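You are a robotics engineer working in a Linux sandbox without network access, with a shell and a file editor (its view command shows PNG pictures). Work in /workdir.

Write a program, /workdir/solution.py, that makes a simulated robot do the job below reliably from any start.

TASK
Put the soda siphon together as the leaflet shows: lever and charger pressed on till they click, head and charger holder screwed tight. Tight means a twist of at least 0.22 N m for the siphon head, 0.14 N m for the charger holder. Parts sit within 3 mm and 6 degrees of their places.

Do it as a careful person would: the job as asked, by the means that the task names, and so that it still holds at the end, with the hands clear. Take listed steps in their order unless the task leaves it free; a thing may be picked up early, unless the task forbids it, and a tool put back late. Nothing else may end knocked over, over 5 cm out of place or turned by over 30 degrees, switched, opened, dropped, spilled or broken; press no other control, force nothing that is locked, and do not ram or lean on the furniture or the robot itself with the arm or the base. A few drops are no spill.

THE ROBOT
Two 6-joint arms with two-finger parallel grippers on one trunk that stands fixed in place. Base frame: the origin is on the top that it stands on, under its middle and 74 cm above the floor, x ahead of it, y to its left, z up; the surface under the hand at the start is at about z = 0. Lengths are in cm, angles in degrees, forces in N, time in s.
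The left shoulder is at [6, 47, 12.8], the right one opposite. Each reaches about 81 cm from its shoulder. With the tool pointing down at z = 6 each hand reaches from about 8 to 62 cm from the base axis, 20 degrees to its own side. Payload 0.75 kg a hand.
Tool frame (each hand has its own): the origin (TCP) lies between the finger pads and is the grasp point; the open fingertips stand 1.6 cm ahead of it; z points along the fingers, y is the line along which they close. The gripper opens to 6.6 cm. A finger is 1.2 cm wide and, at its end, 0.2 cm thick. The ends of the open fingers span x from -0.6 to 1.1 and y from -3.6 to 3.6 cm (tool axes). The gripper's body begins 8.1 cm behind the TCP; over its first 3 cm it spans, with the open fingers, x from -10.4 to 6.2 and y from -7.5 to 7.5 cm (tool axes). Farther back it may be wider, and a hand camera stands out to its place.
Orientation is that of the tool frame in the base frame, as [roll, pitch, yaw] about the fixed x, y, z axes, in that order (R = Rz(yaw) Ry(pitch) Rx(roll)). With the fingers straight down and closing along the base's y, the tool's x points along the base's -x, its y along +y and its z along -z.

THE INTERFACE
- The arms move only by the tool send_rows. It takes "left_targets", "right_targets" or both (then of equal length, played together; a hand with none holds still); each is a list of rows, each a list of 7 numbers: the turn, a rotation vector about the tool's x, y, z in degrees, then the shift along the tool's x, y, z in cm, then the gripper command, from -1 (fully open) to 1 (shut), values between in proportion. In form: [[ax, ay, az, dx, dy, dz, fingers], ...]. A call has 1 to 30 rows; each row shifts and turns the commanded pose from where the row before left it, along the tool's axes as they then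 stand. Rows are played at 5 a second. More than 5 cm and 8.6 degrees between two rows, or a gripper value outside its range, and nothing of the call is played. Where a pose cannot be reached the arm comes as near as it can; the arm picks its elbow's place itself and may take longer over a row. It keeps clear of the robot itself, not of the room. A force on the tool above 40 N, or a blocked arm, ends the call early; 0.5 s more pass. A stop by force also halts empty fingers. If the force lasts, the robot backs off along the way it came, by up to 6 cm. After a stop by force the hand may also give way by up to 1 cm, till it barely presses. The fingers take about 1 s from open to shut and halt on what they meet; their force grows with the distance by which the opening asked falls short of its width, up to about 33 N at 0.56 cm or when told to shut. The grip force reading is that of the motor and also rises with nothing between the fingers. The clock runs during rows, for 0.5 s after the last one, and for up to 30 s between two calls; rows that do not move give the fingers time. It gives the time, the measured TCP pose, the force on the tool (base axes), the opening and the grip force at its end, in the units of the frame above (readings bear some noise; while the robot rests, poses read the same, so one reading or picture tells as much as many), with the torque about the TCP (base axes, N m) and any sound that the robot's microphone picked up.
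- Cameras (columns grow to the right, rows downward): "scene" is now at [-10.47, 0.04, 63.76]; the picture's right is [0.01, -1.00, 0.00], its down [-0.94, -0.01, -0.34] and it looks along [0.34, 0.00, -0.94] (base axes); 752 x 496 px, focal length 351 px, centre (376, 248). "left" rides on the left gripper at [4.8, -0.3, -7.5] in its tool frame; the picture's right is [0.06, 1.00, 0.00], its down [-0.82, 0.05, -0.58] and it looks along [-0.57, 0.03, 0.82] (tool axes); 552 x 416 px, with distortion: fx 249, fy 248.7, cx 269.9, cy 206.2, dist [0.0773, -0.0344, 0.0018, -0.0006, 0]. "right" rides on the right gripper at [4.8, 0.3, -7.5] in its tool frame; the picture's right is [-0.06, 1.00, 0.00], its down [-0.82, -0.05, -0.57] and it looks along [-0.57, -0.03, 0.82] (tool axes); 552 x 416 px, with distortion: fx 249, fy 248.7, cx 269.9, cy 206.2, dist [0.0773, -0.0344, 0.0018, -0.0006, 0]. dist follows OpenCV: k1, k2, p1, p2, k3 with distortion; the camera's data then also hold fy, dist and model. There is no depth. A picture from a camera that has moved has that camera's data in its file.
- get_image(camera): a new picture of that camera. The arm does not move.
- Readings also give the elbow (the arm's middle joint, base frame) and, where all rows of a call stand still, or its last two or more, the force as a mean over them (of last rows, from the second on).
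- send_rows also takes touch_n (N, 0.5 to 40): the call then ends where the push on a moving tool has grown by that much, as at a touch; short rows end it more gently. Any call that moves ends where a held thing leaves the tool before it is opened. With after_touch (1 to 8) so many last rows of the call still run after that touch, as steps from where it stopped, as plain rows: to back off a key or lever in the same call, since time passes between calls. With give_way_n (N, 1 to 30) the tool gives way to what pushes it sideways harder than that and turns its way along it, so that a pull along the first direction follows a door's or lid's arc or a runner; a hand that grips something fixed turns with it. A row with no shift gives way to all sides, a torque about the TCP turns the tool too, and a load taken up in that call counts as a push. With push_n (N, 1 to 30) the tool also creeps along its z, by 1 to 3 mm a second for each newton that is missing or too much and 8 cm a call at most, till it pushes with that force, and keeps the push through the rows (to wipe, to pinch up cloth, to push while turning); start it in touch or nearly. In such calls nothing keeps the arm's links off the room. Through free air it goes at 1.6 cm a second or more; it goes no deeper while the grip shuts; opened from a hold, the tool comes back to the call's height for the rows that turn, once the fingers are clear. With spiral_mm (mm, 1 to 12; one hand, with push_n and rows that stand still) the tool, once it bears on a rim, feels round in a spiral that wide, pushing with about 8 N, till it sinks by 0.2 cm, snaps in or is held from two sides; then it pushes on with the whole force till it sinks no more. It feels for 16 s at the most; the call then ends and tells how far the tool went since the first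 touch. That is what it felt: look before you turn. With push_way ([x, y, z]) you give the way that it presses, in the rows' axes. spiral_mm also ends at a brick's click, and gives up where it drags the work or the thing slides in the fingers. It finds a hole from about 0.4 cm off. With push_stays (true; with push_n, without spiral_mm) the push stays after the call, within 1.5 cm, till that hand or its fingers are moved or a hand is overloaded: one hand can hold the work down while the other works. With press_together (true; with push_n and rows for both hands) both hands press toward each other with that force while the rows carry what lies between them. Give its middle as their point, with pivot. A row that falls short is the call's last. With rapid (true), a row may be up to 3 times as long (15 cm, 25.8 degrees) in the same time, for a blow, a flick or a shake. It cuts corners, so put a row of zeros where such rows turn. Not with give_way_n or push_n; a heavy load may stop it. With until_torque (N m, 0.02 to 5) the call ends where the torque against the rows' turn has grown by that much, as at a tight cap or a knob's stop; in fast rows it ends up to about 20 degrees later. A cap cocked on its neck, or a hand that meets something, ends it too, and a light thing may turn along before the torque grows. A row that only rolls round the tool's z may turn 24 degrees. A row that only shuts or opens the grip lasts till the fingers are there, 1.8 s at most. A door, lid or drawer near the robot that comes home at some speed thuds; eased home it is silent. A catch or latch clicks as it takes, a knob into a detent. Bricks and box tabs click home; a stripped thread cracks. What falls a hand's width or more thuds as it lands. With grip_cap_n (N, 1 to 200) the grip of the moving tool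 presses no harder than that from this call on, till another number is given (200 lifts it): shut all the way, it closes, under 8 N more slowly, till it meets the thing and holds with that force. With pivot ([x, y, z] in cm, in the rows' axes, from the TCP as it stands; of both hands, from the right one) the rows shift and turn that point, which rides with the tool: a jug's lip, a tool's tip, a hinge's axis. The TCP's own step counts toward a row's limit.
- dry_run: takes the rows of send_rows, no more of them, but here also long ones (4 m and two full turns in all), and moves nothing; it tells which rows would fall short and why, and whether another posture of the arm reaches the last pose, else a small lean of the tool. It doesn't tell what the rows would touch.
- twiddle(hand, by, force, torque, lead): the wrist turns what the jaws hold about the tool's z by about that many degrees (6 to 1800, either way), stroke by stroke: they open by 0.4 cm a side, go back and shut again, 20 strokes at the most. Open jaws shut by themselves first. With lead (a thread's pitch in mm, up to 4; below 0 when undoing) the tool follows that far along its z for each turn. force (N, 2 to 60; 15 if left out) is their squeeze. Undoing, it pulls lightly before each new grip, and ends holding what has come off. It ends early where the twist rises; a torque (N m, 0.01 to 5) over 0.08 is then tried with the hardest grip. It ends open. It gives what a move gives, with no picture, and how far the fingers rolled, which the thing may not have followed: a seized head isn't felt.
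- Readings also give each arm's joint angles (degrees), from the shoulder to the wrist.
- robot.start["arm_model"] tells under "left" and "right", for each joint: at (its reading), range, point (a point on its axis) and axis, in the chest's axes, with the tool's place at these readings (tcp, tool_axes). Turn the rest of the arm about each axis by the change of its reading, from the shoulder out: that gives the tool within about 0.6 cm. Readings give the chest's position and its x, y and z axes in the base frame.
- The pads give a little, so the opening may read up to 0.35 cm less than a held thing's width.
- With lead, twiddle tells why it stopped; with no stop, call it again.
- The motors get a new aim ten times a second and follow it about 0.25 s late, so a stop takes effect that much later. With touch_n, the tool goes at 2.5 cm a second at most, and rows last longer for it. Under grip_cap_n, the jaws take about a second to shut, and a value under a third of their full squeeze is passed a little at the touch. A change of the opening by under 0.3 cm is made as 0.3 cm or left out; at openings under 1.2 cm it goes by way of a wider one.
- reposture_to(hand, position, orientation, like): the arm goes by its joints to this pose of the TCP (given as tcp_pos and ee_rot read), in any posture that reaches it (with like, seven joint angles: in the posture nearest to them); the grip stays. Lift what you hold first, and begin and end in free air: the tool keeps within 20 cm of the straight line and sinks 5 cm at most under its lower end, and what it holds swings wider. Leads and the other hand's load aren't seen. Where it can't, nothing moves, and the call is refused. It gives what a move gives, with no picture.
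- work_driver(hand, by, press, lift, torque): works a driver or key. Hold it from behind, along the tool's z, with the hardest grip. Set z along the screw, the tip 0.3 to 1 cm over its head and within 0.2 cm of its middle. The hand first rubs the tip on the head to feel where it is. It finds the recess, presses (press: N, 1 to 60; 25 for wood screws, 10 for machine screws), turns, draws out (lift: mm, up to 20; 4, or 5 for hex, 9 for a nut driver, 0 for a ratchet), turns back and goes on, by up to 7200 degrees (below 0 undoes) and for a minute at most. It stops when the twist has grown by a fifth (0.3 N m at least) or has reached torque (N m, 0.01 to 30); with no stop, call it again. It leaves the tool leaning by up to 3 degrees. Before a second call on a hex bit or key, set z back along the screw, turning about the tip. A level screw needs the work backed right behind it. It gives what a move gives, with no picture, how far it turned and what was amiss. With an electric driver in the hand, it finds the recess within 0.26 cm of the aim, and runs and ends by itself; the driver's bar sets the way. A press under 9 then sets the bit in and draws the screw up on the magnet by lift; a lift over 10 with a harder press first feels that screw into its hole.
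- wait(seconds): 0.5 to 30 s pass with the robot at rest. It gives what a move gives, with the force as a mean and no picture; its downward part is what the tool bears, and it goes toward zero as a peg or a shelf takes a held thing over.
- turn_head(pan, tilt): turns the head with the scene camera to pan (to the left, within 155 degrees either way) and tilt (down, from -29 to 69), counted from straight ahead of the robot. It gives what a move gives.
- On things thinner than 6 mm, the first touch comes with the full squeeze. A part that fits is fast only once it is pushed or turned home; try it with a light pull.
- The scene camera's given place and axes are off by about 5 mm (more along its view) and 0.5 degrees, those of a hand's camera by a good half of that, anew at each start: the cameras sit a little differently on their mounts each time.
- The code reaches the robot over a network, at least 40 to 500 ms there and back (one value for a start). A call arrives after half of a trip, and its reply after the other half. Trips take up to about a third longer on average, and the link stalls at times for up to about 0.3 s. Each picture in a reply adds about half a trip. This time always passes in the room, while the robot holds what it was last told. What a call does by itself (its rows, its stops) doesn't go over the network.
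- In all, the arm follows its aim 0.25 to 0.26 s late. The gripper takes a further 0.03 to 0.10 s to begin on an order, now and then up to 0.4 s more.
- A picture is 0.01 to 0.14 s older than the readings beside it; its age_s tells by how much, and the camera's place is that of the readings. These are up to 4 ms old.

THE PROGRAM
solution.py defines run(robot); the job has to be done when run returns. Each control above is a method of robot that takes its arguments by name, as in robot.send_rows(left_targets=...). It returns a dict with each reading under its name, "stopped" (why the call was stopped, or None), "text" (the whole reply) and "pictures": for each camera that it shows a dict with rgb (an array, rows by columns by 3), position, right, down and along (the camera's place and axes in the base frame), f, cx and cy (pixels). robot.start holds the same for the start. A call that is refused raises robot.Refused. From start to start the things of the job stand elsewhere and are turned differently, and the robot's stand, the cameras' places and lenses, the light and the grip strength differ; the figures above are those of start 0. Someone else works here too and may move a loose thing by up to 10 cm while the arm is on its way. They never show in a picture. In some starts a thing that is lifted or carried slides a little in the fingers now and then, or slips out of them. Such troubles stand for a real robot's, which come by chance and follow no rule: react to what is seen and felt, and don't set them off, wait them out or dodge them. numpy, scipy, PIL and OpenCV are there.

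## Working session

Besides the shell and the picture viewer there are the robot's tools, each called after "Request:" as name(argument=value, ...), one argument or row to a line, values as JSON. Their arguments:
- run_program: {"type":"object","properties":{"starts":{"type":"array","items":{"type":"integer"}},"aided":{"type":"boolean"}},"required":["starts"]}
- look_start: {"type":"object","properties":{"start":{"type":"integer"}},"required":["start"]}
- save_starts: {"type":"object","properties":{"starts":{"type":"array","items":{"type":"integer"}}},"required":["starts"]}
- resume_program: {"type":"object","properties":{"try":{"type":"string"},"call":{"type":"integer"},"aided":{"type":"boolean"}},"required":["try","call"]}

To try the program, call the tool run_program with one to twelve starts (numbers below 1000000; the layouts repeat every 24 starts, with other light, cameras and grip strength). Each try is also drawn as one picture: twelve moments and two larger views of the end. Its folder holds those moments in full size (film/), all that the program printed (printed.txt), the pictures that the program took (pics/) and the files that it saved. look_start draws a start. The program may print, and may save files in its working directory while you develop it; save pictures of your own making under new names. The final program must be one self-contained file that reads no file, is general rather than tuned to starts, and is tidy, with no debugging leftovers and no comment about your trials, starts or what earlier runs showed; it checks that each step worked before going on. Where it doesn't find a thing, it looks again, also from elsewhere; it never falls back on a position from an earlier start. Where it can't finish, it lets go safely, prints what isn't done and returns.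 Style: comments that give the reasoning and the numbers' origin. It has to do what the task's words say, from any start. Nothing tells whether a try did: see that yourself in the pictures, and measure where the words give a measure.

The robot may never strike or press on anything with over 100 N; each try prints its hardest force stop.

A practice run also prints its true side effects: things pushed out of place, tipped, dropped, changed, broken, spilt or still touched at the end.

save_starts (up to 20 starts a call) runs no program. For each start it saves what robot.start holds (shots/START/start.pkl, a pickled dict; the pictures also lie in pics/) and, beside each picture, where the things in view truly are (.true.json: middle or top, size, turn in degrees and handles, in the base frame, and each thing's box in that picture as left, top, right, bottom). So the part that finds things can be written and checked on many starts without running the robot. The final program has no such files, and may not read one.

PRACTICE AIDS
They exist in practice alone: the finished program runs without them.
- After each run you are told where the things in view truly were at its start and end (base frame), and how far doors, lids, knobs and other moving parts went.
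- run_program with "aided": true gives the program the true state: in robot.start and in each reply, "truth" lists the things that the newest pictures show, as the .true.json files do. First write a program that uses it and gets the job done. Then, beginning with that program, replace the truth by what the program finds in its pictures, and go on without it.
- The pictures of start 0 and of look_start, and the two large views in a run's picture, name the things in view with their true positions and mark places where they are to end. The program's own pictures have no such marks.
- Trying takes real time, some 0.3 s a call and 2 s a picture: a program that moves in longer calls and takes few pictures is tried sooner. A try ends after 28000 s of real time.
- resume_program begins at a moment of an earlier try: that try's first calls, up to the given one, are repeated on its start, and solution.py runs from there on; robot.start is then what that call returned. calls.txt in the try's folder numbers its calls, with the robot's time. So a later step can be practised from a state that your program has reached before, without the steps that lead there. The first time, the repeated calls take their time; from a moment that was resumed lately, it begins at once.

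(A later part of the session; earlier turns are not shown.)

```bash
cd /workdir && cat src/d_body.py src/e_arm.py
```

```text
# ---------------------------------------------------------------- room
# The arms are sets of balls (x, y, z, radius); everything else is boxes and cylinders.

def balls(a, b, count):
    return np.linspace(a, b, count)


def solid(low, high, round_=False, frame=np.eye(4)):
    low, high = np.array(low, float), np.array(high, float)
    return frame @ pose((low + high) / 2), (high - low) / 2, round_


def post(radius, z0, z1, x=0.0, y=0.0, frame=np.eye(4)):
    return solid((x - radius, y - radius, z0), (x + radius, y + radius, z1), True, frame)


# The robot's fixed parts, from pictures: the camera mast, and each arm's plate, column and rear box.
STAND = [post(5, -1, 4.6), post(3.9, 4, 11), post(1.9, 0, 60, frame=pose(10 * Z, rot(-17.3 * Y)))]
for y in (47, -47):
    STAND += [post(10.4, -1, 1.1, 6, y), post(7, 0, 9, 6, y), post(5.5, 8, 15.5, 6, y),
              solid((-14, y - 5.5, -1), (0, y + 5.5, 6.5))]

SOLIDS = {
    "bottle": [post(3.15, 0, 13.2), post(1.45, 13, 15.4)],
    "neck tube": [post(1.4, 0, 4.8)],
    "dip tube": [post(0.5, 0, 15.3), post(1.4, 13.7, 14)],
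    "gasket": [post(1.35, 0, 0.8)],
    "head": [post(2.05, 0, 4.6), post(0.55, 4, 5.5), post(1.15, 2.6, 4.7, SOCKET), solid((-0.55, -6, 1), (0.55, -2, 4))],
    "lever": [solid((-0.8, -0.8, 0), (0.8, 5.3, 1.7))],
    "charger": [post(0.9, 0, 6.5)],
    "holder": [post(1.35, 0, 7)],
    "block": [solid((-9.5, -3.5, 0), (9.5, 3.5, 3))],
    # The board with all that stands under it, and whatever it may hide from the camera behind it.
    "leaflet": [solid((-21.3, 0, -20), (21.3, 30.7, 0.4), frame=turn(60 * X)), solid((-34, 18, 0), (34, 50, 27))],
}

PAD_X, TIP = 0.3, 1.6   # the fingers' centre line, and their tips, in the tool's frame
HAND = np.r_[balls((-0.4, -6.3, -9.2, 2.1), (-0.4, 6.3, -9.2, 2.1), 7),      # rail
             balls((1.1, -6.3, -9.2, 2.1), (1.1, 6.3, -9.2, 2.1), 7),
             balls((3.4, 0, -8.8, 1.0), (5.1, 0, -8.4, 1.7), 2),             # hand camera
             balls((-1.6, 0, -12, 3.6), (-9.4, 0, -12, 3.7), 4),             # motor and bracket
             balls((0, 0, -15.5, 4.2), (0, 0, -20, 4.2), 3)]                 # wrist
FOREARM = balls((0, 0, 0, 3.8), (0, 0, 25, 3.8), 8)
UPPER_ARM = balls((0, 0, 7, 3.6), (0, 0, 30, 3.6), 7)


def finger_section(z):
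    """Half the width, and the thickness, of the wedge-shaped finger at this z of the tool's frame."""
    back = np.minimum(TIP - z, 7.6)
    return 0.52 + 0.27 * back, 0.2 + 0.36 * back


def finger_balls(opening):
    z = np.array([1.5, 1.1, 0.5, -0.3, -1.3, -2.6, -4.1, -5.8, -7.2])
    half, thick = finger_section(z)
    return np.concatenate([np.c_[PAD_X + edge * (half - thick / 2), side * (opening + thick) / 2, z, 0.56 * thick]
                           for side in (1, -1) for edge in (1, -1)])


def finger_shape(opening, side, spare):
    """One finger as the hand camera sees it, made larger by spare on all sides."""
    rings = []
    for z in (-8, -8, -5, TIP + spare, TIP + spare):
        half, thick = finger_section(z - (z < 0))
        rings.append(np.c_[oblong(2 * (half + spare), thick + 2 * spare) + (PAD_X, side * (opening + thick) / 2),
                           [z] * 4])
    rings[0], rings[-1] = rings[0] * 0 + rings[0].mean(0), rings[-1] * 0 + rings[-1].mean(0)
    return np.array(rings), "black"


def placed(name, T):
    return [(T @ frame, half, round_) for frame, half, round_ in SOLIDS[name]]


def distance(solids, points):
    """Signed distance from each point to the nearest solid."""
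    flat = points.reshape(-1, 3).astype(np.float32)
    best = np.full(len(flat), 99.0, np.float32)
    for frame, half, round_ in solids:
        frame, half = frame.astype(np.float32), half.astype(np.float32)
        x, y, z = abs(frame[:3, :3].T @ (flat - frame[:3, 3]).T)
        x, y = (np.hypot(x, y) - half[0], np.float32(-99)) if round_ else (x - half[0], y - half[1])
        z = z - half[2]
        outside = np.sqrt(np.maximum(x, 0) ** 2 + np.maximum(y, 0) ** 2 + np.maximum(z, 0) ** 2)
        best = np.minimum(best, outside + np.minimum(np.maximum(np.maximum(x, y), z), 0))
    return best.reshape(points.shape[:-1])


def blocked(solids, spheres, eye, points):
    """Which points are hidden from eye by these solids and balls."""
    rays = points - eye
    hidden = np.zeros(len(rays), bool)
    for frame, half, round_ in solids:
        half = half * ((0.85, 0.85, 1) if round_ else 1)
        start, way = (eye - frame[:3, 3]) @ frame[:3, :3], rays @ frame[:3, :3] + 1e-9
        a, b = (-half - start) / way, (half - start) / way
        enter, leave = np.minimum(a, b).max(1), np.maximum(a, b).min(1)
        hidden |= (enter < leave) & (leave > 0) & (enter < 1)
    centres, length = spheres[:, :3] - eye, norm(rays, axis=1)[:, None]
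    along = (rays / length) @ centres.T
    inside = (centres ** 2).sum(1) - along ** 2 < spheres[:, 3] ** 2
    return hidden | (inside & (along > 0) & (along < length - spheres[:, 3])).any(1)


def spread(points, count):
    """So many of the points, as far from each other as can be."""
    chosen, far = [], norm(points - points.mean(0), axis=1)
    for _ in range(count):
        chosen.append(points[far.argmax()])
        far = np.minimum(far if len(chosen) > 1 else np.inf, norm(points - chosen[-1], axis=1))
    return np.array(chosen)


HULL = {name: spread(shape.mid, 70 if name == "bottle" else 24) for name, shape in SHAPES.items()}


# ---------------------------------------------------------------- arms

OPEN = 6.6
PACE = np.array([0.2, 0.2, 0.15, 0.13, 0.13, 0.13])   # about how many rows a degree of each joint takes
COMPLIANCE = np.array([0.44, 0.43, 0.26, 0.6, 0.6, 4.0])   # degrees that a joint gives under 1 N m, as measured

# What makes an arm's true pose differ from its reading, and the spread of each: zero of the six joints, shift and
# turn of the camera on its mount, give of the joints under the arm's weight, shift and tilt of the shoulder.
ZERO, MOUNT, GIVE, FOOT = (slice(k, k + 6) for k in range(0, 24, 6))
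SPREAD = np.r_[1, 0.5, 0.5, 3, 2, 3, [0.3] * 6, 0.01, 0.05, 0.1, 0.4, 0.4, 0.01, [0.2] * 3, 0.4, 0.4, 0.01]


class Setback(Exception):
    """A step did not go as planned, and may be tried again."""


def eased(count):
    t = np.arange(1, count + 1) / count
    return t - 0.6 * np.sin(2 * np.pi * t) / (2 * np.pi)


def between(a, b, t):
    """Joint angles on the way from a to b. Where the wrist stretches, its two rolls share an axis and the arm
    could not tell them apart, so they stand still there."""
    fine = np.linspace(0, 1, 60)
    free = np.cumsum(abs(a[4] + fine * (b[4] - a[4])) > 12) + 1e-6 * fine
    roll = np.interp(t, fine, (free - free[0]) / (free[-1] - free[0]))
    return a + np.stack([t, t, t, roll, t, roll], -1) * (b - a)


def in_range(q):
    """Clear of the joints' limits, of the stretched elbow and of the stretched wrist."""
    inside = (q > LOW + (5, 5, 26, 8, 4, 6)) & (q < HIGH - (5, 4, 8, 8, 6, 6))
    return inside.all(-1) & (abs(q[..., 4]) > 18)


class Arm:
    """Joint angles are always as read; poses are always true, as far as the calibration knows."""

    def __init__(self, robot, hand):
        self.robot, self.hand, self.other = robot, hand, None
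        self.errors = np.zeros(24)
        self.opening, self.load = OPEN, None     # load: name of the held part, and its pose in the tool's frame
        self.read(robot.start)
        self.mount = inv(forward(self.q, hand)) @ given_pose(robot.start["pictures"][hand])
        self.aim, self.readings = self.felt_aim(), 1   # the command, and from how many readings that is known
        self.random = np.random.default_rng(0)

    # ---- where it is

    def read(self, reply):
        axes = Rotation.from_euler("xyz", reply[self.hand + "_ee_rot"], degrees=True).as_matrix()
        self.q = refine(np.delete(reply[self.hand + "_joint angles"], 2),
                        pose(reply[self.hand + "_tcp_pos"], axes), self.hand)
        self.reply, self.width = reply, reply[self.hand + "_gripper_width"]

    def foot(self):
        place = pose(shoulder(self.hand))
        return nudge(place, self.errors[FOOT]) @ inv(place)

    def links(self, q):
        q = q + self.errors[ZERO]
        return self.foot() @ chain(q + self.errors[GIVE] * gravity(q, self.hand), self.hand)

    def camera(self, q):
        return self.links(q)[..., 6, :, :] @ nudge(self.mount, self.errors[MOUNT])

    @property
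    def tool(self):
        return self.links(self.q)[6]

    def joints(self, T, bend=None):
        q = backward(inv(self.foot()) @ T, self.hand, np.sign(self.q[4]) if bend is None else bend)
        return q - self.errors[GIVE] * gravity(q, self.hand) - self.errors[ZERO]

    def spheres(self, q=None):
        """The arm without its fingers, as balls in the base frame."""
        links = self.links(self.q if q is None else q)
        return np.concatenate([np.c_[apply(links[k], b[:, :3]), b[:, 3]]
                               for k, b in ((6, HAND), (2, FOREARM), (1, UPPER_ARM))])

    def finger_spheres(self):
        local = finger_balls(self.width)
        return np.c_[apply(self.tool, local[:, :3]), local[:, 3]][local[:, 3] > 0.3]

    def clearance(self, q, things, opening=None, load=(), near=(), floor=0.0):
        """Room around the arm at joint angles q (n, 6). The load, which is the held part unless given, is meant to
        come close to the things named in near; it and the fingers may do so with the table if that is named."""
        links = self.links(q)
        fingers = finger_balls(max(self.width, self.opening) if opening is None else opening)
        rigid = np.r_[fingers, HAND]
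        centres = np.concatenate([apply(links[:, k], b[:, :3]) for k, b in ((6, rigid), (2, FOREARM), (1, UPPER_ARM))], 1)
        radii = np.r_[rigid[:, 3], FOREARM[:, 3], UPPER_ARM[:, 3]]
        a, b, c = len(fingers), len(rigid), len(rigid) + len(FOREARM)
        low = 2.0 * ("table" in near)
        others = np.r_[self.other.spheres(), self.other.finger_spheres()]

        def apart(p, r, p2, r2):
            square = (p ** 2).sum(-1)[..., None] + (p2 ** 2).sum(-1)[..., None, :] - 2 * p @ np.swapaxes(p2, -1, -2)
            return (np.sqrt(np.maximum(square, 0)) - r2).min(-1) - r

        room = [distance([s for thing in things.items() for s in placed(*thing)], centres) - radii,
                centres[:, :c, 2] - floor + low * (np.arange(c) < a) - radii[:c],
                distance(STAND, centres[:, :c]) - radii[:c],
                apart(centres, radii, others[:, :3], others[:, 3]),
                apart(centres[:, :b], radii[:b], centres[:, c:], radii[c:]) + 0.5,
                apart(centres[:, a:b - 3], radii[a:b - 3], centres[:, b:c], radii[b:c]) + 2.5]
        load = self.load if load == () else load
        if load:
            points = apply(links[:, 6] @ load[1], HULL[load[0]])
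            solids = STAND + [s for thing in things.items() if thing[0] not in near for s in placed(*thing)]
            room += [distance(solids, points) - 0.1, points[..., 2] - floor + low,
                     apart(points, 0, others[:, :3], others[:, 3]), apart(points, 0, centres[:, c:], radii[c:])]
        return np.concatenate(room, 1).min(1)

    # ---- how it moves

    def lag(self, q, slack=0):
        """How far each joint's command must lie beyond q: by its sag under the arm's weight, and by the share slack
        (-1 to 1) of its friction's dead band. Both were measured by moving the joints to and fro."""
        load = gravity(q, self.hand)
        sag = (0, -0.2, 0.1, 0, -0.05, 0) - load * (0, 0.177, 0.11, 0.8, 0.43, 0)
        return sag + slack * ((0.12, 0.47, 0.4, 0.08, 0.19, 0.17) + abs(load) * (0, 0.098, 0, 0, 0, 0))

    def effort(self):
        """The torque that each joint's motor works against, friction and all. The force is given for the wrist."""
        axes, links = lever_arms(self.q, self.hand)
        force = self.reply.get(self.hand + "_mean force", self.reply[self.hand + "_force"])
        return np.cross(axes, links[4, :3, 3] - links[:6, :3, 3]) @ force / 100 + axes @ self.reply[self.hand + "_torque"]

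    def felt_aim(self):
        """The arm does not tell its command, but the motors' effort shows how far off that lies."""
        return self.q + self.lag(self.q) + (0, 0.3, 0, 0, 0, 0) - COMPLIANCE * self.effort()

    def bearing(self, way):
        """With how many N the tool pushes along way at least: what shoulder or elbow do beyond their friction."""
        levers = (way @ np.degrees(jacobian(self.q, self.hand)[:3]) / 100)[1:3]
        friction = (self.lag(self.q, 1) - self.lag(self.q))[1:3] / COMPLIANCE[1:3]
        return (((self.felt_aim() - self.q - self.lag(self.q))[1:3] / COMPLIANCE[1:3] * np.sign(levers) - friction)
                / np.maximum(abs(levers), 0.2)).max()

    def rows(self, aims, longest=(8.5, 4.9)):
        out = []
        for a, b in zip([self.aim] + list(aims), aims):
            for count in range(1, 30):
                T = forward(np.linspace(a, b, count + 1), self.hand)
                steps = inv(T[:-1]) @ T[1:]
                rows = np.c_[rotvec(steps[:, :3, :3]), steps[:, :3, 3], [1 - 2 * self.opening / OPEN] * count]
                if norm(rows[:, :3], axis=1).max() < longest[0] and norm(rows[:, 3:6], axis=1).max() < longest[1]:
                    break
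            out += rows.tolist()
        return out

    def play(self, aims, hold=2, free=False, **options):
        """Send the arm through these commands, and give it hold rows to come to rest. In free air (free), the
        running mean that tells where its command lies gets one more value; a stop begins that mean anew."""
        rows = self.rows(list(aims) + [aims[-1]] * hold)
        self.aim = aims[-1]
        for k in range(0, len(rows), 30):
            reply = self.robot.send_rows(**{self.hand + "_targets": rows[k:k + 30]}, **options)
            self.read(reply)
            self.other.read(reply)
            if reply["stopped"]:
                self.aim, self.readings = self.felt_aim(), 1
                if not set(options) & {"until_torque", "touch_n"}:
                    raise Setback(f"the {self.hand} arm was stopped: {reply['stopped']}")
                return
        if free:
            self.readings = min(self.readings + 1, 5)
            self.aim = self.aim + (self.felt_aim() - self.aim) / self.readings

    def follow(self, path, **options):
        """Move through these joint angles, a row each, with the commands led by the joints' lag."""
        aims, last, sag = [], self.q, self.lag(self.q)
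        slack = np.clip((self.aim - last - sag) / (self.lag(last, 1) - sag), -1, 1)
        for q in path:
            slack, last = np.clip(slack + (q - last) / 0.15, -1, 1), q
            aims.append(q + self.lag(q, slack))
        self.play(aims, **options)

    def pushing(self, force):
        """The command at which the tool pushes with this force (N, base axes) where it now is."""
        lead = COMPLIANCE * (force @ np.degrees(jacobian(self.q, self.hand)[:3])) / 100
        return self.q + lead + self.lag(self.q, np.clip(lead / 0.3, -1, 1))

    def push(self, force, rows=1, **options):
        self.play(np.linspace(self.aim, self.pushing(force), rows + 1)[1:], **options)

    def line(self, a, b, count):
        """Joint angles along the straight line between two poses."""
        step, t = gap(a, b), eased(count)[:, None]
        return self.joints(pose(a[:3, 3] + t * step[:3], rot(t * step[3:]) @ a[:3, :3]))

    def slide(self, T, pace=1.2, **options):
        """Straight to the pose T, by about pace (cm) a row."""
        step = gap(self.tool, T)
        path = self.line(self.tool, T, int(max(norm(step[:3]) / pace, norm(step[3:]) / 5)) + 1)
        if not ((path > LOW) & (path < HIGH)).all() or abs(path[0] - self.q).max() > 25:
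            raise Setback(f"the {self.hand} arm cannot reach along that line")
        self.follow(path, **options)

    def creep(self, T, way, point=(0, 0, 0), step=0.25, force=4.0):
        """Go on along way, in which the arm has just moved, until this point of the tool is where it is at pose T, or
        something holds it back with this force; tell how far is left. The command's turn is coarse (some 0.4 degrees), so
        only its place is changed, by small steps, each of which also takes back what the last one strayed."""
        point, behind = np.array(point, float), 0.0
        miss = apply(T, point) - apply(self.tool, point)
        while miss @ way > 0.07 and behind < (0.3 if self.bearing(way) > force else 2.0):
            ahead = min(miss @ way, step)
            shift = ahead * way + np.clip(0.8 * (miss - (miss @ way) * way), -0.2, 0.2)
            # The base joint moves the tool sideways alone, so its dead band has to be crossed on purpose.
            swing = jacobian(self.q, self.hand)[:3, 0]
            turn_ = shift @ swing / (swing @ swing)
            if abs(turn_) > 0.04:
                shift += swing * np.clip(0.1 * np.sign(turn_) - (self.aim - self.q)[0], *sorted((0, 0.2 * np.sign(turn_))))
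            self.play([backward(pose(shift) @ forward(self.aim, self.hand), self.hand, np.sign(self.aim[4]))])
            before, miss = miss, apply(T, point) - apply(self.tool, point)
            behind = max(0.0, behind + max(ahead, 0.15) - (before - miss) @ way - 0.08)
            note("   creep", miss, behind, gap(self.tool, T)[3:], self.bearing(way))
        return miss @ way

    def approach(self, T, way, last=0.5, **options):
        """Along way to the pose T: quickly, then the last stretch (cm) with care."""
        self.slide(pose(-last * way) @ T, 0.8)
        return self.creep(T, way, **options)

    def route(self, goal, things, margin=2.0, **options):
        """Corners of a free way to the goal: the shortest through random postures, its legs checked as needed."""
        ends = np.array([self.q, goal])
        least = self.clearance(ends, things, **options)

        def free(a, b):
            q = between(a, b, np.linspace(0, 1, int(2.5 * norm((b - a) * PACE)) + 3))
            # Near its two ends the way may be as tight as the ends themselves.
            allowed = (least - 0.15 + 0.5 * np.maximum(norm((q[:, None] - ends) * PACE, axis=2) - 0.5, 0)).min(1)
            return (self.clearance(q, things, **options) > np.minimum(allowed, margin)).all()

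        if free(*ends):
            return ends
        for wide in (0.5, 1.0, 1.6):
            nodes = ends[0] + self.random.random((300, 1)) * (ends[1] - ends[0])
            nodes += self.random.normal(size=(300, 6)) * (20, 18, 22, 25, 25, 50) * wide * self.random.random((300, 1))
            nodes = nodes[in_range(nodes)]
            nodes = np.r_[ends, nodes[self.clearance(nodes, things, **options) > margin + 0.5][:120]]
            cost, good = norm((nodes[:, None] - nodes) * PACE, axis=2) + 2, set()
            for _ in range(250):
                before = dijkstra(cost, indices=1, return_predecessors=True)[1]
                if before[0] < 0:
                    break
                way = [0]
                while way[-1] != 1:
                    way.append(before[way[-1]])
                for i, j in zip(way, way[1:]):
                    if (i, j) not in good and not free(nodes[i], nodes[j]):
                        cost[i, j] = cost[j, i] = 0
                        break
                    good.add((i, j))
                else:
                    return nodes[way]
        raise Setback(f"the {self.hand} arm finds no free way")

    def travel(self, goal, things, **options):
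        corners, path = self.route(goal, things, **options), []
        for a, b in zip(corners, corners[1:]):
            T = forward(between(a, b, np.linspace(0, 1, 21)), self.hand)
            steps = inv(T[:-1]) @ T[1:]
            count = 20 * max(norm(steps[:, :3, 3], axis=1).max() / 2.8, norm(rotvec(steps[:, :3, :3]), axis=1).max() / 5.3)
            path += [*between(a, b, eased(int(count) + 2)), b]
        self.follow(path, free=True)

    def grip(self, opening, **options):
        self.opening = opening
        self.play([self.aim], hold=3, **options)
```

```bash
cd /workdir && cat src/f_view.py src/g_find.py
```

```text
# ---------------------------------------------------------------- pictures

def ramp(value, zero, one):
    return np.clip((value - zero) / (one - zero), 0, 1)


def sample(image, pixels):
    pixels = pixels.astype(np.float32)
    flat = pixels.reshape(-1, 2)
    flat = np.r_[flat, np.zeros((-len(flat) % 256, 2), np.float32)].reshape(-1, 256, 2)
    if not flat.size:
        return np.zeros(pixels.shape[:-1] + image.shape[2:], np.float32)
    out = cv2.remap(image, flat, None, cv2.INTER_LINEAR, borderMode=cv2.BORDER_REPLICATE)
    return out.reshape((-1,) + image.shape[2:])[:pixels.size // 2].reshape(pixels.shape[:-1] + image.shape[2:])


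def given_pose(picture):
    axes = Rotation.from_matrix(np.array([picture["right"], picture["down"], picture["along"]]).T)
    return pose(picture["position"], axes.as_matrix())


class View:
    """A picture with its lens, its place (camera), and what of the robot was in the way when it was taken."""

    def __init__(self, picture, arms=(), arm=None):
        self.rgb, self.given, self.arm = picture["rgb"], given_pose(picture), arm
        self.camera = self.given
        self.focal = np.array([picture["f"], picture.get("fy", picture["f"])])
        self.centre = np.array([picture["cx"], picture["cy"]]) - 0.5   # counted from the first pixel's middle
        self.lens = np.array(picture.get("dist", np.zeros(5)), float)
        self.tool = self.fingers = self.wood = None
        self.maps, self.held = {}, []   # held: shape and pose of a part in the fingers, which hides what is behind it
        if arm:
            # The camera's given place is a fresh reading of the arm.
            self.q = arm.q = refine(arm.q, self.camera @ inv(arm.mount), arm.hand)
            self.fingers = Shape(*(finger_shape(arm.width, side, 0.12) for side in (1, -1)), grain=9)
            self.locate()
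        self.spheres = np.concatenate([np.zeros((0, 4))] + [a.spheres()[len(HAND) * (a is arm):] for a in arms]
                                      + [a.finger_spheres() for a in arms if a is not arm])

    def locate(self):
        self.tool, self.camera = self.arm.links(self.q)[6], self.arm.camera(self.q)

    @property
    def eye(self):
        return self.camera[:3, 3]

    def project(self, points):
        local = (points - self.eye) @ self.camera[:3, :3]
        x, y = np.moveaxis(local[..., :2] / np.maximum(local[..., 2:], 0.01), -1, 0)
        k1, k2, p1, p2, k3 = self.lens
        rr = np.minimum(x * x + y * y, 2.6)  # the lens model holds only inside the picture
        radial = 1 + rr * (k1 + rr * (k2 + rr * k3))
        bent = [x * radial + 2 * p1 * x * y + p2 * (rr + 2 * x * x), y * radial + p1 * (rr + 2 * y * y) + 2 * p2 * x * y]
        return np.stack(bent, -1) * self.focal + self.centre

    def bearings(self, pixels):
        """Unit rays through these pixels, in the camera's axes."""
        flat = ((pixels - self.centre) / self.focal).reshape(-1, 1, 2)
        flat = cv2.undistortPointsIter(flat, np.eye(3), self.lens, None, None, (3, 30, 1e-9)).reshape(-1, 2)
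        return unit(np.c_[flat, np.ones(len(flat))])

    def sees(self, points, things=()):
        """Which points are in the picture, and hidden neither by the robot nor by things (name, pose)."""
        pixels = self.project(points)
        seen = ((pixels > 3) & (pixels < np.array(self.rgb.shape[1::-1]) - 4)).all(1)
        seen &= (points - self.eye) @ self.camera[:3, 2] > 1
        seen[seen] = ~blocked(STAND, self.spheres, self.eye, points[seen])
        screens = [(SHAPES[name], T) for name, T in things] + self.held + [(self.fingers, self.tool)] * bool(self.arm)
        for shape, T in screens:
            local, eye = apply(inv(T), points), apply(inv(T), self.eye)
            near = seen & (norm(np.cross(unit(local - eye), shape.centre - eye), axis=1) < shape.radius)
            if near.any():
                seen[near] = ~shape.hides(eye, local[near])
        return seen

    def table_colours(self):
        """Colours from the middle of the table, which is mostly bare wood."""
        points = np.mgrid[2:23, -32:33, 0:1].reshape(3, -1).T * 1.0
        return sample(self.rgb, self.project(points[self.sees(points)]))

    def paint(self, name):
        """How much each pixel looks like this paint (0 to 1). Colours are taken as log ratios to the bare wood,
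        which cancels the camera's brightness and cast: a neutral surface has warm = -0.28 and yellow = -0.44."""
        if name not in self.maps:
            r, g, b = np.log((self.rgb + np.float32(8)) / (self.wood + 8).astype(np.float32)).transpose(2, 0, 1)
            light, warm, yellow = g, r - g, g - b
            neutral = -warm - yellow
            self.maps[name] = {
                "black": lambda: np.maximum(ramp((r + g) / 2, -0.6, -1.25) * ramp(abs(warm), 0.9, 0.6),
                                            0.8 * self.paint("grey")),  # its sheen
                "red": lambda: ramp(warm, 0.25, 0.7),
                "teal": lambda: ramp(warm, -0.4, -0.9),
                "gold": lambda: ramp(yellow - 2 * warm, 0.12, 0.5) * ramp(yellow, -0.05, 0.15) * ramp(light, -1.2, -0.6),
                "white": lambda: ramp(neutral, 0.25, 0.6) * ramp(light, -0.5, 0.0) * ramp(warm, -0.9, -0.6),
                "paper": lambda: ramp(neutral, 0.2, 0.45) * ramp(light, -0.4, 0.0),
                "pale": lambda: ramp(neutral, 0.1, 0.45) * ramp(light, -1.0, -0.5),
                "grey": lambda: ramp(neutral, 0.35, 0.8) * ramp(light, 0.15, -0.15) * ramp(light, -1.5, -1.0)
                * ramp(warm, -0.9, -0.6),
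                "birch": lambda: ramp(light - warm, 0.05, 0.3) * ramp(neutral, 0.5, 0.35) * ramp(yellow, 0.35, 0.2),
                "wood": lambda: ramp(abs(warm), 0.16, 0.08) * ramp(abs(yellow - 0.08), 0.3, 0.2) * ramp(light, -0.9, -0.6),
            }[name]().astype(np.float32)
        return self.maps[name]

    def outline(self, shape, T, things=()):
        """The shape's visible edges at pose T: points, pixels, outward normals, lengths in pixels, and paints."""
        mid, run, out, inner, outer = shape.outline(apply(inv(T), self.eye))
        flip = inner == "any"
        paints, out = np.where(flip, outer, inner), np.where(flip[:, None], -out, out)
        points = apply(T, mid)
        keep = (paints != "") & (paints != "any")
        keep[keep] = self.sees(points[keep], things)
        points, pixels = points[keep], self.project(points[keep])
        along = self.project(points + 0.1 * run[keep] @ T[:3, :3].T) - pixels
        normals = unit(along[:, ::-1] * (1, -1))
        normals *= np.sign((normals * (self.project(points + 0.02 * out[keep] @ T[:3, :3].T) - pixels)).sum(1))[:, None]
        return points, pixels, normals, np.minimum(10 * norm(along, axis=1), 6), paints[keep]

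    def contrast(self, pixels, normals, paints, depth=1.5):
        """How much more of its paint lies just inside each edge than just outside (pixels: edges, ..., 2)."""
        out = np.zeros(pixels.shape[:-1])
        step = depth * normals.reshape((-1,) + (1,) * (pixels.ndim - 2) + (2,))
        for name in set(paints):
            k, image = paints == name, self.paint(name)
            out[k] = sample(image, pixels[k] - step[k]) - sample(image, pixels[k] + step[k])
        return out

    def edges(self, pixels, normals, paints, reach):
        """Along each normal: how far off the likeliest true edge is, in pixels, and how sure that is (0 to 1)."""
        offsets = np.arange(-np.ceil(reach) - 1, np.ceil(reach) + 1.1, 0.5)
        line = pixels[:, None] + offsets[:, None] * normals[:, None]
        if "smooth" not in self.maps:
            self.maps["smooth"] = cv2.GaussianBlur(self.rgb.astype(np.float32), (0, 0), 0.6)
        colours = sample(self.maps["smooth"], line)
        slope = norm(colours[:, 2:] - colours[:, :-2], axis=2)
        before, here, after, offsets = slope[:, :-2], slope[:, 1:-1], slope[:, 2:], offsets[2:-2]
        sure = ramp(self.contrast(line[:, 2:-2], normals, paints), 0.03, 0.4) * ramp(here, 2, 9)
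        merit = sure * np.sqrt(here) * (here >= before) * (here > after) * np.exp(-(offsets / reach) ** 2)
        i, k = np.arange(len(pixels)), merit.argmax(1)
        bulge = (before - after)[i, k] / np.minimum((before - 2 * here + after)[i, k], -1e-6)
        return offsets[k] + 0.25 * np.clip(bulge, -1, 1), sure[i, k] * (merit[i, k] > 0)


TRIALS = np.r_[np.zeros((1, 6)), np.random.default_rng(0).normal(size=(1500, 6))]


def fit(shape, start, views, spread_, things=(), frame=None):
    """The pose near start at which the shape's edges lie on those in the pictures, and the share that does.
    spread_ is how far it may have shifted and turned, along and about the axes of frame."""
    frame = pose(start[:3, 3]) if frame is None else frame
    pivot, axes, spread_ = frame[:3, 3], frame[:3, :3], np.array(spread_, float)
    x, found, total = np.zeros(6), 0.0, 0.0

    def moved():
        return frame @ pose(x[:3], rot(x[3:])) @ inv(frame) @ start

    def outlines():
        """Each view's edges, and how their pixels move with x."""
        for view in views:
            points, pixels, normals, length, paints = view.outline(shape, moved(), things)
            if len(points) > 3:
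                slope = np.stack([view.project(points + 0.01 * a) - pixels for a in np.eye(3)], -1) * 100
                lever = (points - pivot - axes @ x[:3])[:, None]
                flow = np.concatenate([slope @ axes, np.radians(np.cross(lever, slope) @ axes)], -1)
                yield view, pixels, normals, length, paints, flow

    for scale in (1, 0.3):  # first by trial, since the nearest edge need not be the right one
        steps = (scale * spread_ * TRIALS).astype(np.float32)
        merit = -0.5 * (((x + steps) / spread_) ** 2).sum(1)
        for view, pixels, normals, length, paints, flow in outlines():
            k = slice(None, None, len(pixels) // 50 + 1)
            tried = pixels[k, None] + steps @ flow[k].transpose(0, 2, 1)
            merit += 0.6 * k.step * length[k] @ view.contrast(tried, normals[k], paints[k], 1 + scale)
        x = x + steps[merit.argmax()]
    for span in (4, 2.5, 1.5, 1.5):
        H, pull, found, total = np.diag(spread_ ** -2), -x / spread_ ** 2, 0.0, 0.0
        for view, pixels, normals, length, paints, flow in outlines():
            off, sure = view.edges(pixels, normals, paints, span)
            J = np.einsum("ni,nij->nj", normals, flow)
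            weight = length * sure / (1 + (2 * off / span) ** 2) / span ** 2
            H += J.T @ (J * weight[:, None])
            pull += J.T @ (weight * off)
            found += (length * sure * ramp(abs(off), 1.6, 0.6)).sum()
            total += length.sum()
        x = x + np.linalg.solve(H, pull)
    return moved(), found / (total + 15)


def on_leaflet(across, up):
    return np.array([(x, 0.5 * s, 0.866 * s) for x in across for s in up])


def find_leaflet(view):
    """The leaflet's pose: the one that covers the most paper and has bare wood before it and on both sides."""
    zones = [(on_leaflet(np.linspace(-20, 20, 9), (1, 4, 9, 16)), 2), (on_leaflet((-22.5, -24), (0, 3, 6, 9)), -1),
             (on_leaflet((22.5, 24), (0, 3, 6, 9)), -1), (on_leaflet(np.linspace(-21, 21, 12), (-1, -2)) * (1, 2, 0), -1)]
    paper = cv2.blur(view.paint("paper") - view.paint("wood"), (5, 5))

    def merit(grid):
        T, total = pose(grid * (1, 1, 0), spin(Z, grid[:, 2])), 0
        for points, weight in zones:
            pixels = view.project(apply(T, points))
            total += weight * (sample(paper, pixels) * ((pixels > 0) & (pixels < paper.shape[::-1])).all(-1)).mean(1)
        return total

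    grid = np.mgrid[-40:51:2, -40:41:2, -180:180:6].reshape(3, -1).T * 1.0
    grid = grid[(spin(Z, grid[:, 2])[:, :2, 1] * grid[:, :2]).sum(1) > 4]  # it faces the robot
    for step in (0.7, 0.25):
        grid = grid[merit(grid).argmax()] + np.mgrid[-4:5, -4:5, -4:5].reshape(3, -1).T * (step, step, 2.5 * step)
    x, y, yaw = grid[merit(grid).argmax()]
    return fit(SHAPES["leaflet"], pose((x, y, 0), rot(yaw * Z)), [view], (1, 1, 0.01, 0.1, 0.1, 2))


# ---------------------------------------------------------------- finding parts

def ring(radius, z, x=0.0):
    return [(x + a, b, z) for a, b in hoop(radius, 4)]


def rod(a, b, count=4):
    return list(np.linspace(a, b, count))


# Points of each part that show the same paint from whichever side it is seen.
MARKS = {
    "bottle": {"teal": ring(1.5, 3) + ring(1.5, 7) + ring(2, 12)},
    "block": {"birch": [(x, y, 3) for x in (-8.5, -3, 3, 8.5) for y in (-2.6, 2.6)]},
    "dip tube": {"grey": ring(0.8, 13.9), "pale": rod((0, 0, 5), (0, 0, 11))},
    "head": {"gold": ring(0.75, 4.6, SOCKET), "white": ring(1, 4.5), "black": [(0, -3, 3.45), (0, -4.2, 3.3), (0, -5, 2.1)]},
    "holder": {"black": ring(0.8, 0.8) + ring(0.8, 3.5) + ring(0.8, 6.2)},
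    "charger": {"gold": rod((0, 0, 0.4), (0, 0, 1.5), 2) + ring(0.5, 3) + ring(0.5, 5.8)},
    "lever": {"black": ring(0.5, 0.8) + rod((0.4, 1.5, 1.35), (0.4, 4.8, 0.4), 3) + rod((-0.4, 1.5, 1.35), (-0.4, 4.8, 0.4), 3)},
    "neck tube": {"white": ring(1.1, 4.8), "pale": ring(0.6, 0.8) + ring(0.6, 2.5)},
    "gasket": {"red": ring(1, 0.6)},
}
ROUND = ("bottle", "neck tube", "dip tube", "gasket", "charger", "holder")


def resting(name, *turned):
    """The part's pose when it lies on the table, so turned, with its middle over the origin."""
    R = rot(turned or (0, 0, 0))
    return pose(-(R @ SHAPES[name].centre) * (1, 1, 0) - (SHAPES[name].quads @ R[2]).min() * Z, R)


# How each part may lie: first as it is laid out, then as it may end up after a fall.
RESTS = {name: [resting(name)] for name in MARKS}
RESTS["dip tube"] = [pose(0.6 * Z), resting("dip tube", 0, 85.8, 0)]
RESTS["neck tube"] += [resting("neck tube", 0, 85.3, 0), resting("neck tube", 0, 180, 0)]
RESTS["charger"] = [resting("charger", 0, 90, 0)]
RESTS["holder"] = [resting("holder", 0, 90, 0), resting("holder"), resting("holder", 0, 180, 0)]


GRID = np.mgrid[-30:46:0.6, -54:54:0.6, 0:1].transpose(1, 2, 3, 0)[:, :, 0]


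def agreement(views, paint, height):
    """A map of the table: the mean amount of this paint at this height, over the views that see the spot."""
    points, total, count = GRID.reshape(-1, 3) + height * Z, 0, 0.3
    for view in views:
        if round(height) not in view.maps:
            view.maps[round(height)] = view.sees(points)
        seen = view.maps[round(height)]
        total, count = total + seen * sample(view.paint(paint), view.project(points)), count + seen
    return (total / count).reshape(GRID.shape[:2])


def search(name, rest, views, things):
    """Likely poses of the part on the table: where the views agree on its paint, then where on all its marks."""
    marks = [(paint, apply(rest, np.array(points, float)), 1 / len(MARKS[name])) for paint, points in MARKS[name].items()]
    paint, anchor = marks[0][0], marks[0][1].mean(0)
    around = np.c_[hoop(1.3, 12).clip(-1, 1) * (np.ptp(apply(rest, HULL[name]), axis=0)[:2] / 2 + 1), [anchor[2]] * 12]
    marks.append((paint, around, -1))
    grid = GRID + anchor[2] * Z
    taken = distance(STAND + [s for thing in things.items() if thing[0] not in (name, "block") for s in placed(*thing)], grid)
    votes, size = agreement(views, paint, anchor[2]), 3 if name in ("block", "bottle") else 1
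    votes = cv2.GaussianBlur(votes, (0, 0), size) - cv2.GaussianBlur(votes, (0, 0), 4 * size)
    votes *= ramp(cv2.GaussianBlur(agreement(views, "wood", 0), (0, 0), 9), 0.15, 0.4) * (taken > 0.9)
    peaks = np.argwhere((votes == cv2.dilate(votes, np.ones((7, 7)))) & (votes > 0.05))
    turns = np.arange(0, 360, 360 if name in ROUND and abs(rest[2, 2]) > 0.9 else 10)
    shifts = np.mgrid[-1:1:13j, -1:1:13j, 0:1].reshape(3, -1).T * np.clip(np.ptp(marks[0][1][:, :2]) / 2, 1.2, 4)
    found = []
    for peak in peaks[np.argsort(-votes[tuple(peaks.T)])][:10]:
        spot = grid[tuple(peak)]
        T = pose((spot + shifts)[:, None], spin(Z, turns * 1.0)) @ pose(-anchor)
        near = [view for view in views if view.sees(spot[None])[0]]
        merit = sum(weight * sample(view.paint(paint), view.project(apply(T, points))).mean(-1)
                    for view in near for paint, points, weight in marks) / (len(near) + 0.3)
        if near:
            # The marks hardly tell a part's two ends apart, so the best of the opposite turns is tried too.
            first = merit.max(0).argmax()
            for k in {first, np.where(abs(wrap(turns - turns[first])) > 120, merit.max(0), -1).argmax()}:
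                found.append((merit[:, k].max(), T[merit[:, k].argmax(), k] @ rest))
    return [T for merit, T in sorted(found, key=lambda pair: -pair[0])[:5] if merit > 0.2]


def ribs_first(T, views):
    """Whether the holder's ribs are at the end where pose T has its opening. They run on past its middle, so the
    stripes there are those of the ribbed end."""
    around, z = np.meshgrid(np.radians(np.arange(0, 360, 7.5)), np.r_[1.7:2.4:6j, 3.2:3.8:6j, 4.6:5.3:6j])
    normals = np.stack([np.cos(around), np.sin(around), 0 * z], -1)
    points, unlike = apply(T, 1.33 * normals + z[..., None] * Z), np.zeros(2)
    for view in views:
        facing = (normals @ T[:3, :3].T * unit(view.eye - points)).sum(-1) > 0.6
        seen = (facing & view.sees(points.reshape(-1, 3)).reshape(z.shape)).all(0)
        grey = np.log(sample(view.rgb, view.project(points)).mean(-1) + 10).reshape(3, 6, -1).mean(1)
        stripes = np.roll(grey, 1, 1) - np.roll(grey, -1, 1)
        unlike += (abs(stripes[::2] - stripes[1]) * seen).sum(1) / norm(view.eye - T[:3, 3]) ** 2
    return unlike[0] < unlike[1]


def on_table(name, T, views, things, shift=0.5):
    """Fit a part that stands or lies on the table."""
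    middle = apply(T, SHAPES[name].centre)
    spins = name not in ROUND or abs(T[2, 2]) < 0.9
    views = sorted((view for view in views if view.sees(apply(T, HULL[name])).mean() > 0.3),
                   key=lambda view: norm(view.eye - middle))[:6]
    others = [thing for thing in things.items() if thing[0] != name]
    return fit(SHAPES[name], T, views, (shift, shift, 0.1, 0.01, 0.01, 6 if spins else 0.01), others, pose(middle))


def find(name, views, things):
    best = None, 0.0
    for rest in RESTS[name]:
        for T in search(name, rest, views, things):
            T, share = on_table(name, T, views, things)
            if share > best[1] and distance(STAND, apply(T, HULL[name])).min() > -0.5:
                best = T, share
        if best[1] > 0.45:
            break
    if name == "holder" and best[1] and abs(best[0][2, 2]) < 0.5 and ribs_first(best[0], views):
        best = on_table(name, best[0] @ pose(7 * Z, rot(180 * X)), views, things, 0.2)
    return best
```

```bash
cd /workdir && cat src/h_calib.py src/i_grasp.py src/j_cell.py
```

```text
# ---------------------------------------------------------------- calibration

def features(view):
    """Corner-like spots of the picture, away from the fingers: their rays and their (root) SIFT descriptions."""
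    grey = cv2.cvtColor(view.rgb, cv2.COLOR_RGB2GRAY)
    spots, looks = cv2.SIFT_create(2000, contrastThreshold=0.012, enable_precise_upscale=True).detectAndCompute(grey, None)
    rays = view.bearings(np.array([spot.pt for spot in spots]))
    keep = np.ones(len(rays), bool)
    if view.arm:
        local = inv(view.tool) @ view.camera
        keep = ~view.fingers.hides(local[:3, 3], apply(local, 40 * rays))
    return rays[keep], np.sqrt(looks / (looks.sum(1, keepdims=True) + 1e-6))[keep]


class Calibration:
    """Finds the errors of both arms and of the head's camera from the pictures alone. The two rays to one spot in
    two pictures must meet, and the parts must stand on the table. x holds the errors, then the parts' steps."""

    def __init__(self, arms, views):
        self.arms, self.views, self.outlines = arms, views, []
        found, pairs = [features(view) for view in views], []
        for i, (rays, looks) in enumerate(found):
            for j, (rays2, looks2) in enumerate(found[:i]):
                if norm(views[i].eye - views[j].eye) > 4:
                    alike = looks @ looks2.T
                    k, best = np.arange(len(alike)), alike.argmax(1)
                    mutual, first = alike.argmax(0)[best] == k, alike[k, best]
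                    alike[k, best] = 0
                    good = mutual & (1 - first < 0.6 * (1 - alike.max(1)))
                    pairs.append((np.full(good.sum(), i), np.full(good.sum(), j), rays[good], rays2[best[good]]))
        self.pairs = list(map(np.concatenate, zip(*pairs)))
        self.stiffness = np.r_[SPREAD, SPREAD, [0.6] * 6, [2, 2, 9] * len(MARKS)] ** -2.0
        self.x = 0 * self.stiffness
        self.solve((30, 20, 10, 5, 3, 2, 1, 0.7, 0.5, 0.5, 0.5))

    def place(self, x):
        """Put the cameras where x has them."""
        self.arms[0].errors, self.arms[1].errors, self.head = x[:24], x[24:48], x[48:54]
        for arm in self.arms:
            own = [view for view in self.views if view.arm is arm]
            for view, camera in zip(own, arm.camera(np.array([view.q for view in own]))):
                view.camera = camera
        for view in self.views:
            view.camera = view.camera if view.arm else nudge(view.given, self.head)

    def misses(self, x):
        """In pixels: of the pairs of rays, then of the parts' edges."""
        self.place(x)
        cameras, (i, j, a, b) = np.array([view.camera for view in self.views]), self.pairs
        u, w = np.einsum("nij,nj->ni", cameras[i, :3, :3], a), np.einsum("nij,nj->ni", cameras[j, :3, :3], b)
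        base = cameras[i, :3, 3] - cameras[j, :3, 3]
        across = np.cross(base, u)
        out = [250 * (across * w).sum(1) / np.hypot(norm(across, axis=1), norm(np.cross(base, w), axis=1))]
        for view, k, points, pivot, pixels, normals in self.outlines:
            dx, dy, yaw = x[54:].reshape(-1, 3)[k]
            moved = points + (dx, dy, 0) + np.radians(yaw) * np.cross(Z, points - pivot)
            out.append(((view.project(moved) - pixels) * normals).sum(1))
        return np.concatenate(out)

    def solve(self, widths):
        for pixels in widths:  # false matches drop out as this shrinks
            miss = self.misses(self.x)
            J = np.array([(self.misses(self.x + 1e-4 * d) - miss) / 1e-4 for d in np.eye(len(self.x))]).T
            weight = 0.3 / (pixels * (1 + (miss / pixels / 1.5) ** 2)) ** 2
            self.x = self.x - np.linalg.solve(J.T @ (J * weight[:, None]) + np.diag(self.stiffness),
                                              J.T @ (weight * miss) + self.stiffness * self.x)
        self.place(self.x)
        for view in self.views:
            if view.arm:
                view.locate()

    def ground(self, things):
        """Add the outlines of these parts; each is first slid to where it fits best in its own picture."""
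        self.outlines, self.x[54:] = [], 0
        shifts = np.mgrid[-8:9, -8:9].reshape(2, -1).T
        for k, name in enumerate(MARKS):
            for view in self.views if name in things else ():
                points, pixels, normals, length, paints = view.outline(
                    SHAPES[name], things[name], [thing for thing in things.items() if thing[0] != name])
                if length.sum() > 40:
                    pixels = pixels + shifts[(length @ view.contrast(pixels[:, None] + shifts, normals, paints)).argmax()]
                    off, sure = view.edges(pixels, normals, paints, 1.5)
                    keep = np.nonzero(sure > 0.6)[0]
                    if len(keep) > 0.45 * len(sure):
                        keep = keep[::len(keep) // 16 + 1]
                        drop = RESTS[name][0][2, 3] - things[name][2, 3]
                        self.outlines.append((view, k, points[keep] + drop * Z, things[name][:3, 3],
                                              (pixels + off[:, None] * normals)[keep], normals[keep]))
        self.solve((6, 3, 1.5, 0.8, 0.5, 0.5))


# ---------------------------------------------------------------- grasps

# Where the pads take each part (in its frame), how far the tips reach past that point, the lowest they may go, the
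# width there, and the squeeze (N). The tubes and the gasket are light and may give, so they are held gently.
Grip = namedtuple("Grip", "point depth floor width force")
GRIPS = {
    "bottle": Grip((0, 0, 14.5), 0.7, 13.6, 2.82, 200),
    "neck tube": Grip((0, 0, 4.7), 0.5, 0, 2.8, 12),
    "dip tube": Grip((0, 0, 14.7), 0.8, 13.95, 0.96, 20),
    "gasket": Grip((0, 0, 0.45), 0.5, 0, 2.68, 8),
    "head": Grip((-0.14, 0.14, 2.2), 0.4, 0, 4.1, 200),   # a little away from both the socket and the spout
    "lever": Grip((0, 0, 0.8), 0.8, 0, 1.57, 200),
    "charger": Grip((0, 0, 4.2), 0.8, 0, 1.76, 200),
    "holder": Grip((0, 0, 4.6), 0.9, 0, 2.68, 200),
}
BACK = 5.5   # from this far back along the fingers, the hand camera has a good view of what is to be taken


def spins(T, step=15):
    return T @ pose(R=spin(Z, np.arange(0.0, 360, step)))


def grasps(name, T):
    """Tool poses that take the part at T with the fingers closing level, at all tilts."""
    grip, upright = GRIPS[name], abs(T[2, 2]) > 0.7
    way = {"head": (-1, 1, 0), "lever": Y}.get(name, Z)
    ways = np.arange(0, 360, 15) if name in ROUND and upright else heading(T[:3, :3] @ way) + np.array([0, 180])
    azimuth, tilt = np.reshape(np.meshgrid(ways, np.arange(-60, 61, 7.5)), (2, -1))
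    point, floor = apply(T, np.array(grip.point)), T[2, 3] + grip.floor if T[2, 2] > 0.7 else 0
    room = point[2] - floor - 0.13 - 0.5 * abs(np.sin(np.radians(tilt)))   # a tilted tip dips its corner
    depth = np.minimum(grip.depth, room / np.cos(np.radians(tilt)))
    tools = pose(point, aimed(azimuth, tilt)) @ pose((depth - TIP)[:, None] * Z - PAD_X * X)
    return tools[depth > 0.08]


def tilt_of(tools):
    """Positive with the camera underneath."""
    return np.degrees(np.arctan2(-tools[..., 2, 0], -tools[..., 2, 2]))


def postures(arm, ways, things, least=0.35, **options):
    """For each way (a few tool poses on a straight line): the joint angles at its start and a cost, which is
    infinite unless all of it is in reach and free. Cheap means: much room, and the joints far from their ends."""
    starts, costs = np.zeros((len(ways), 6)), np.full(len(ways), np.inf)
    for bend in (1, -1):
        q = arm.joints(ways, bend)
        k = np.nonzero(in_range(q).all(1) & (np.ptp(q, axis=1).max(1) < 60))[0]
        if len(k):
            q = q[k]
            room = arm.clearance(q.reshape(-1, 6), things, **options).reshape(len(k), -1).min(1)
            cost = 1 / np.clip(room, 0.05, 3) + (ramp(q[..., 2], 55, 28) + 2 * ramp(abs(q[..., 4]), 45, 18) + ramp(q[..., 4], 105, 120)
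                                                 + abs(q[..., 3]) / 150 + ramp(abs(q[..., 5]), 120, 170)).max(1) + 0.5 * (bend < 0)
            better = (room > least) & (cost < costs[k])
            starts[k[better]], costs[k[better]] = q[better, 0], cost[better]
    return starts, costs


def from_behind(tools, back=BACK):
    return tools[:, None] @ pose(np.outer((-back, -back / 2, 0), Z))


def from_above(tools, high, low=0.0):
    return pose(np.outer((high, (high + low) / 2, low), Z)) @ tools[:, None]


def without(things, *names):
    return {name: T for name, T in things.items() if name not in names}


# ---------------------------------------------------------------- the workplace

# Where the left hand looks from at the start (the right one mirrors it): x, y, z, azimuth, tilt, roll. The poses turn
# every joint, for the calibration, and their pictures cover the table on that side.
SURVEY = ((17, 9, 23, 60, 0, 0), (-6, 24, 23, 0, 0, 0), (8, 24, 25, -15, 35, 0), (12, 28, 24, 0, 0, 0),
          (19, 9, 23, -40, 0, 0), (15, 15, 24, -110, 30, -60), (-6, 20, 23, -90, 0, 0), (9, 20, 24, -135, 0, 0),
          (0, 24, 25, -110, 40, 120), (16, 13, 26, -60, 45, 180), (22, 30, 24, 175, 0, 0), (22, 26, 24, -90, 0, 0))
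TALLEST = 16.5   # of the loose parts: the dip tube in its block


SURE = 0.3       # a part counts as seen when this share of its outline lies on edges; the right pose gives 0.5 to 0.9


class Cell:
    """The two arms, the cameras, and what is known of the things on the table."""

    def __init__(self, robot):
        self.robot = robot
        self.arms = left, right = Arm(robot, "left"), Arm(robot, "right")
        left.other, right.other = right, left
        self.things, self.wood, self.head_error = {}, {}, np.zeros(6)
        self.fitted = []   # the parts that are on the bottle

    def look(self, arm=None):
        """A new view from this arm's camera, or from the head's."""
        camera = arm.hand if arm else "scene"
        view = View(self.robot.get_image(camera=camera)["pictures"][camera], self.arms, arm)
        view.wood = self.wood.get(camera)
        view.camera = view.camera if arm else nudge(view.given, self.head_error)
        return view

    def park(self, arm, **options):
        side = SIDE[arm.hand]
        q = arm.joints(pose((27, 44 * side, 29), aimed(-20 * side, 0)), 1)
        if abs(q - arm.q).max() > 3:
            arm.travel(q, self.things, **options)

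    def tour(self, arm):
        side, views = SIDE[arm.hand], []
        for x, y, z, azimuth, tilt, roll in SURVEY:
            q = arm.joints(pose((x, side * y, z), aimed(side * azimuth, tilt, side * roll)), 1)
            if in_range(q) and arm.clearance(q[None], self.things, floor=TALLEST)[0] > 2:
                arm.travel(q, self.things, floor=TALLEST)
                views.append(self.look(arm))
        self.park(arm, floor=TALLEST)
        return views

    def survey(self):
        self.robot.turn_head(pan=0, tilt=69)
        scene = self.look()
        scene.wood = self.wood["scene"] = np.median(scene.table_colours(), 0)
        self.things["leaflet"], share = find_leaflet(scene)
        self.park(self.arms[1], floor=TALLEST)
        views = []
        for arm in self.arms:
            own = self.tour(arm)
            self.wood[arm.hand] = np.median(np.concatenate([view.table_colours() for view in own]), 0)
            for view in own:
                view.wood = self.wood[arm.hand]
            views += own
        views.append(self.look())
        calibration = Calibration(self.arms, views)
        for name in MARKS:
            self.relocate(name, views)
        calibration.ground(self.things)
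        self.head_error = calibration.head
        self.things["leaflet"], share = find_leaflet(views[-1])
        for name in MARKS:
            if not self.confirm(name, views):
                self.relocate(name, views)
        self.wooden = cv2.blur(agreement(views, "wood", 0), (9, 9))

    def update(self, name, T):
        """Take note of a part's pose. The bottle and the parts on it move as one."""
        if name in self.things and name in self.fitted + ["bottle"]:
            step = T @ inv(self.things[name])
            self.things.update({part: step @ self.things[part] for part in self.fitted + ["bottle"]})
        self.things[name] = T

    def confirm(self, name, views, shift=0.4):
        """Whether the part is seen about where it is thought to be; if so, its pose is made more exact."""
        T, share = on_table(name, self.things[name], views, self.things, shift) if name in self.things else (None, 0)
        note("confirm", name, share, T is not None and gap(self.things[name], T))
        if share > SURE:
            self.update(name, T)
        return share > SURE

    def relocate(self, name, views):
        T, share = find(name, views, self.things)
        note("find", name, share, T is not None and T[:3, 3])
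        if share > SURE:
            self.update(name, T)
        return share > SURE
```

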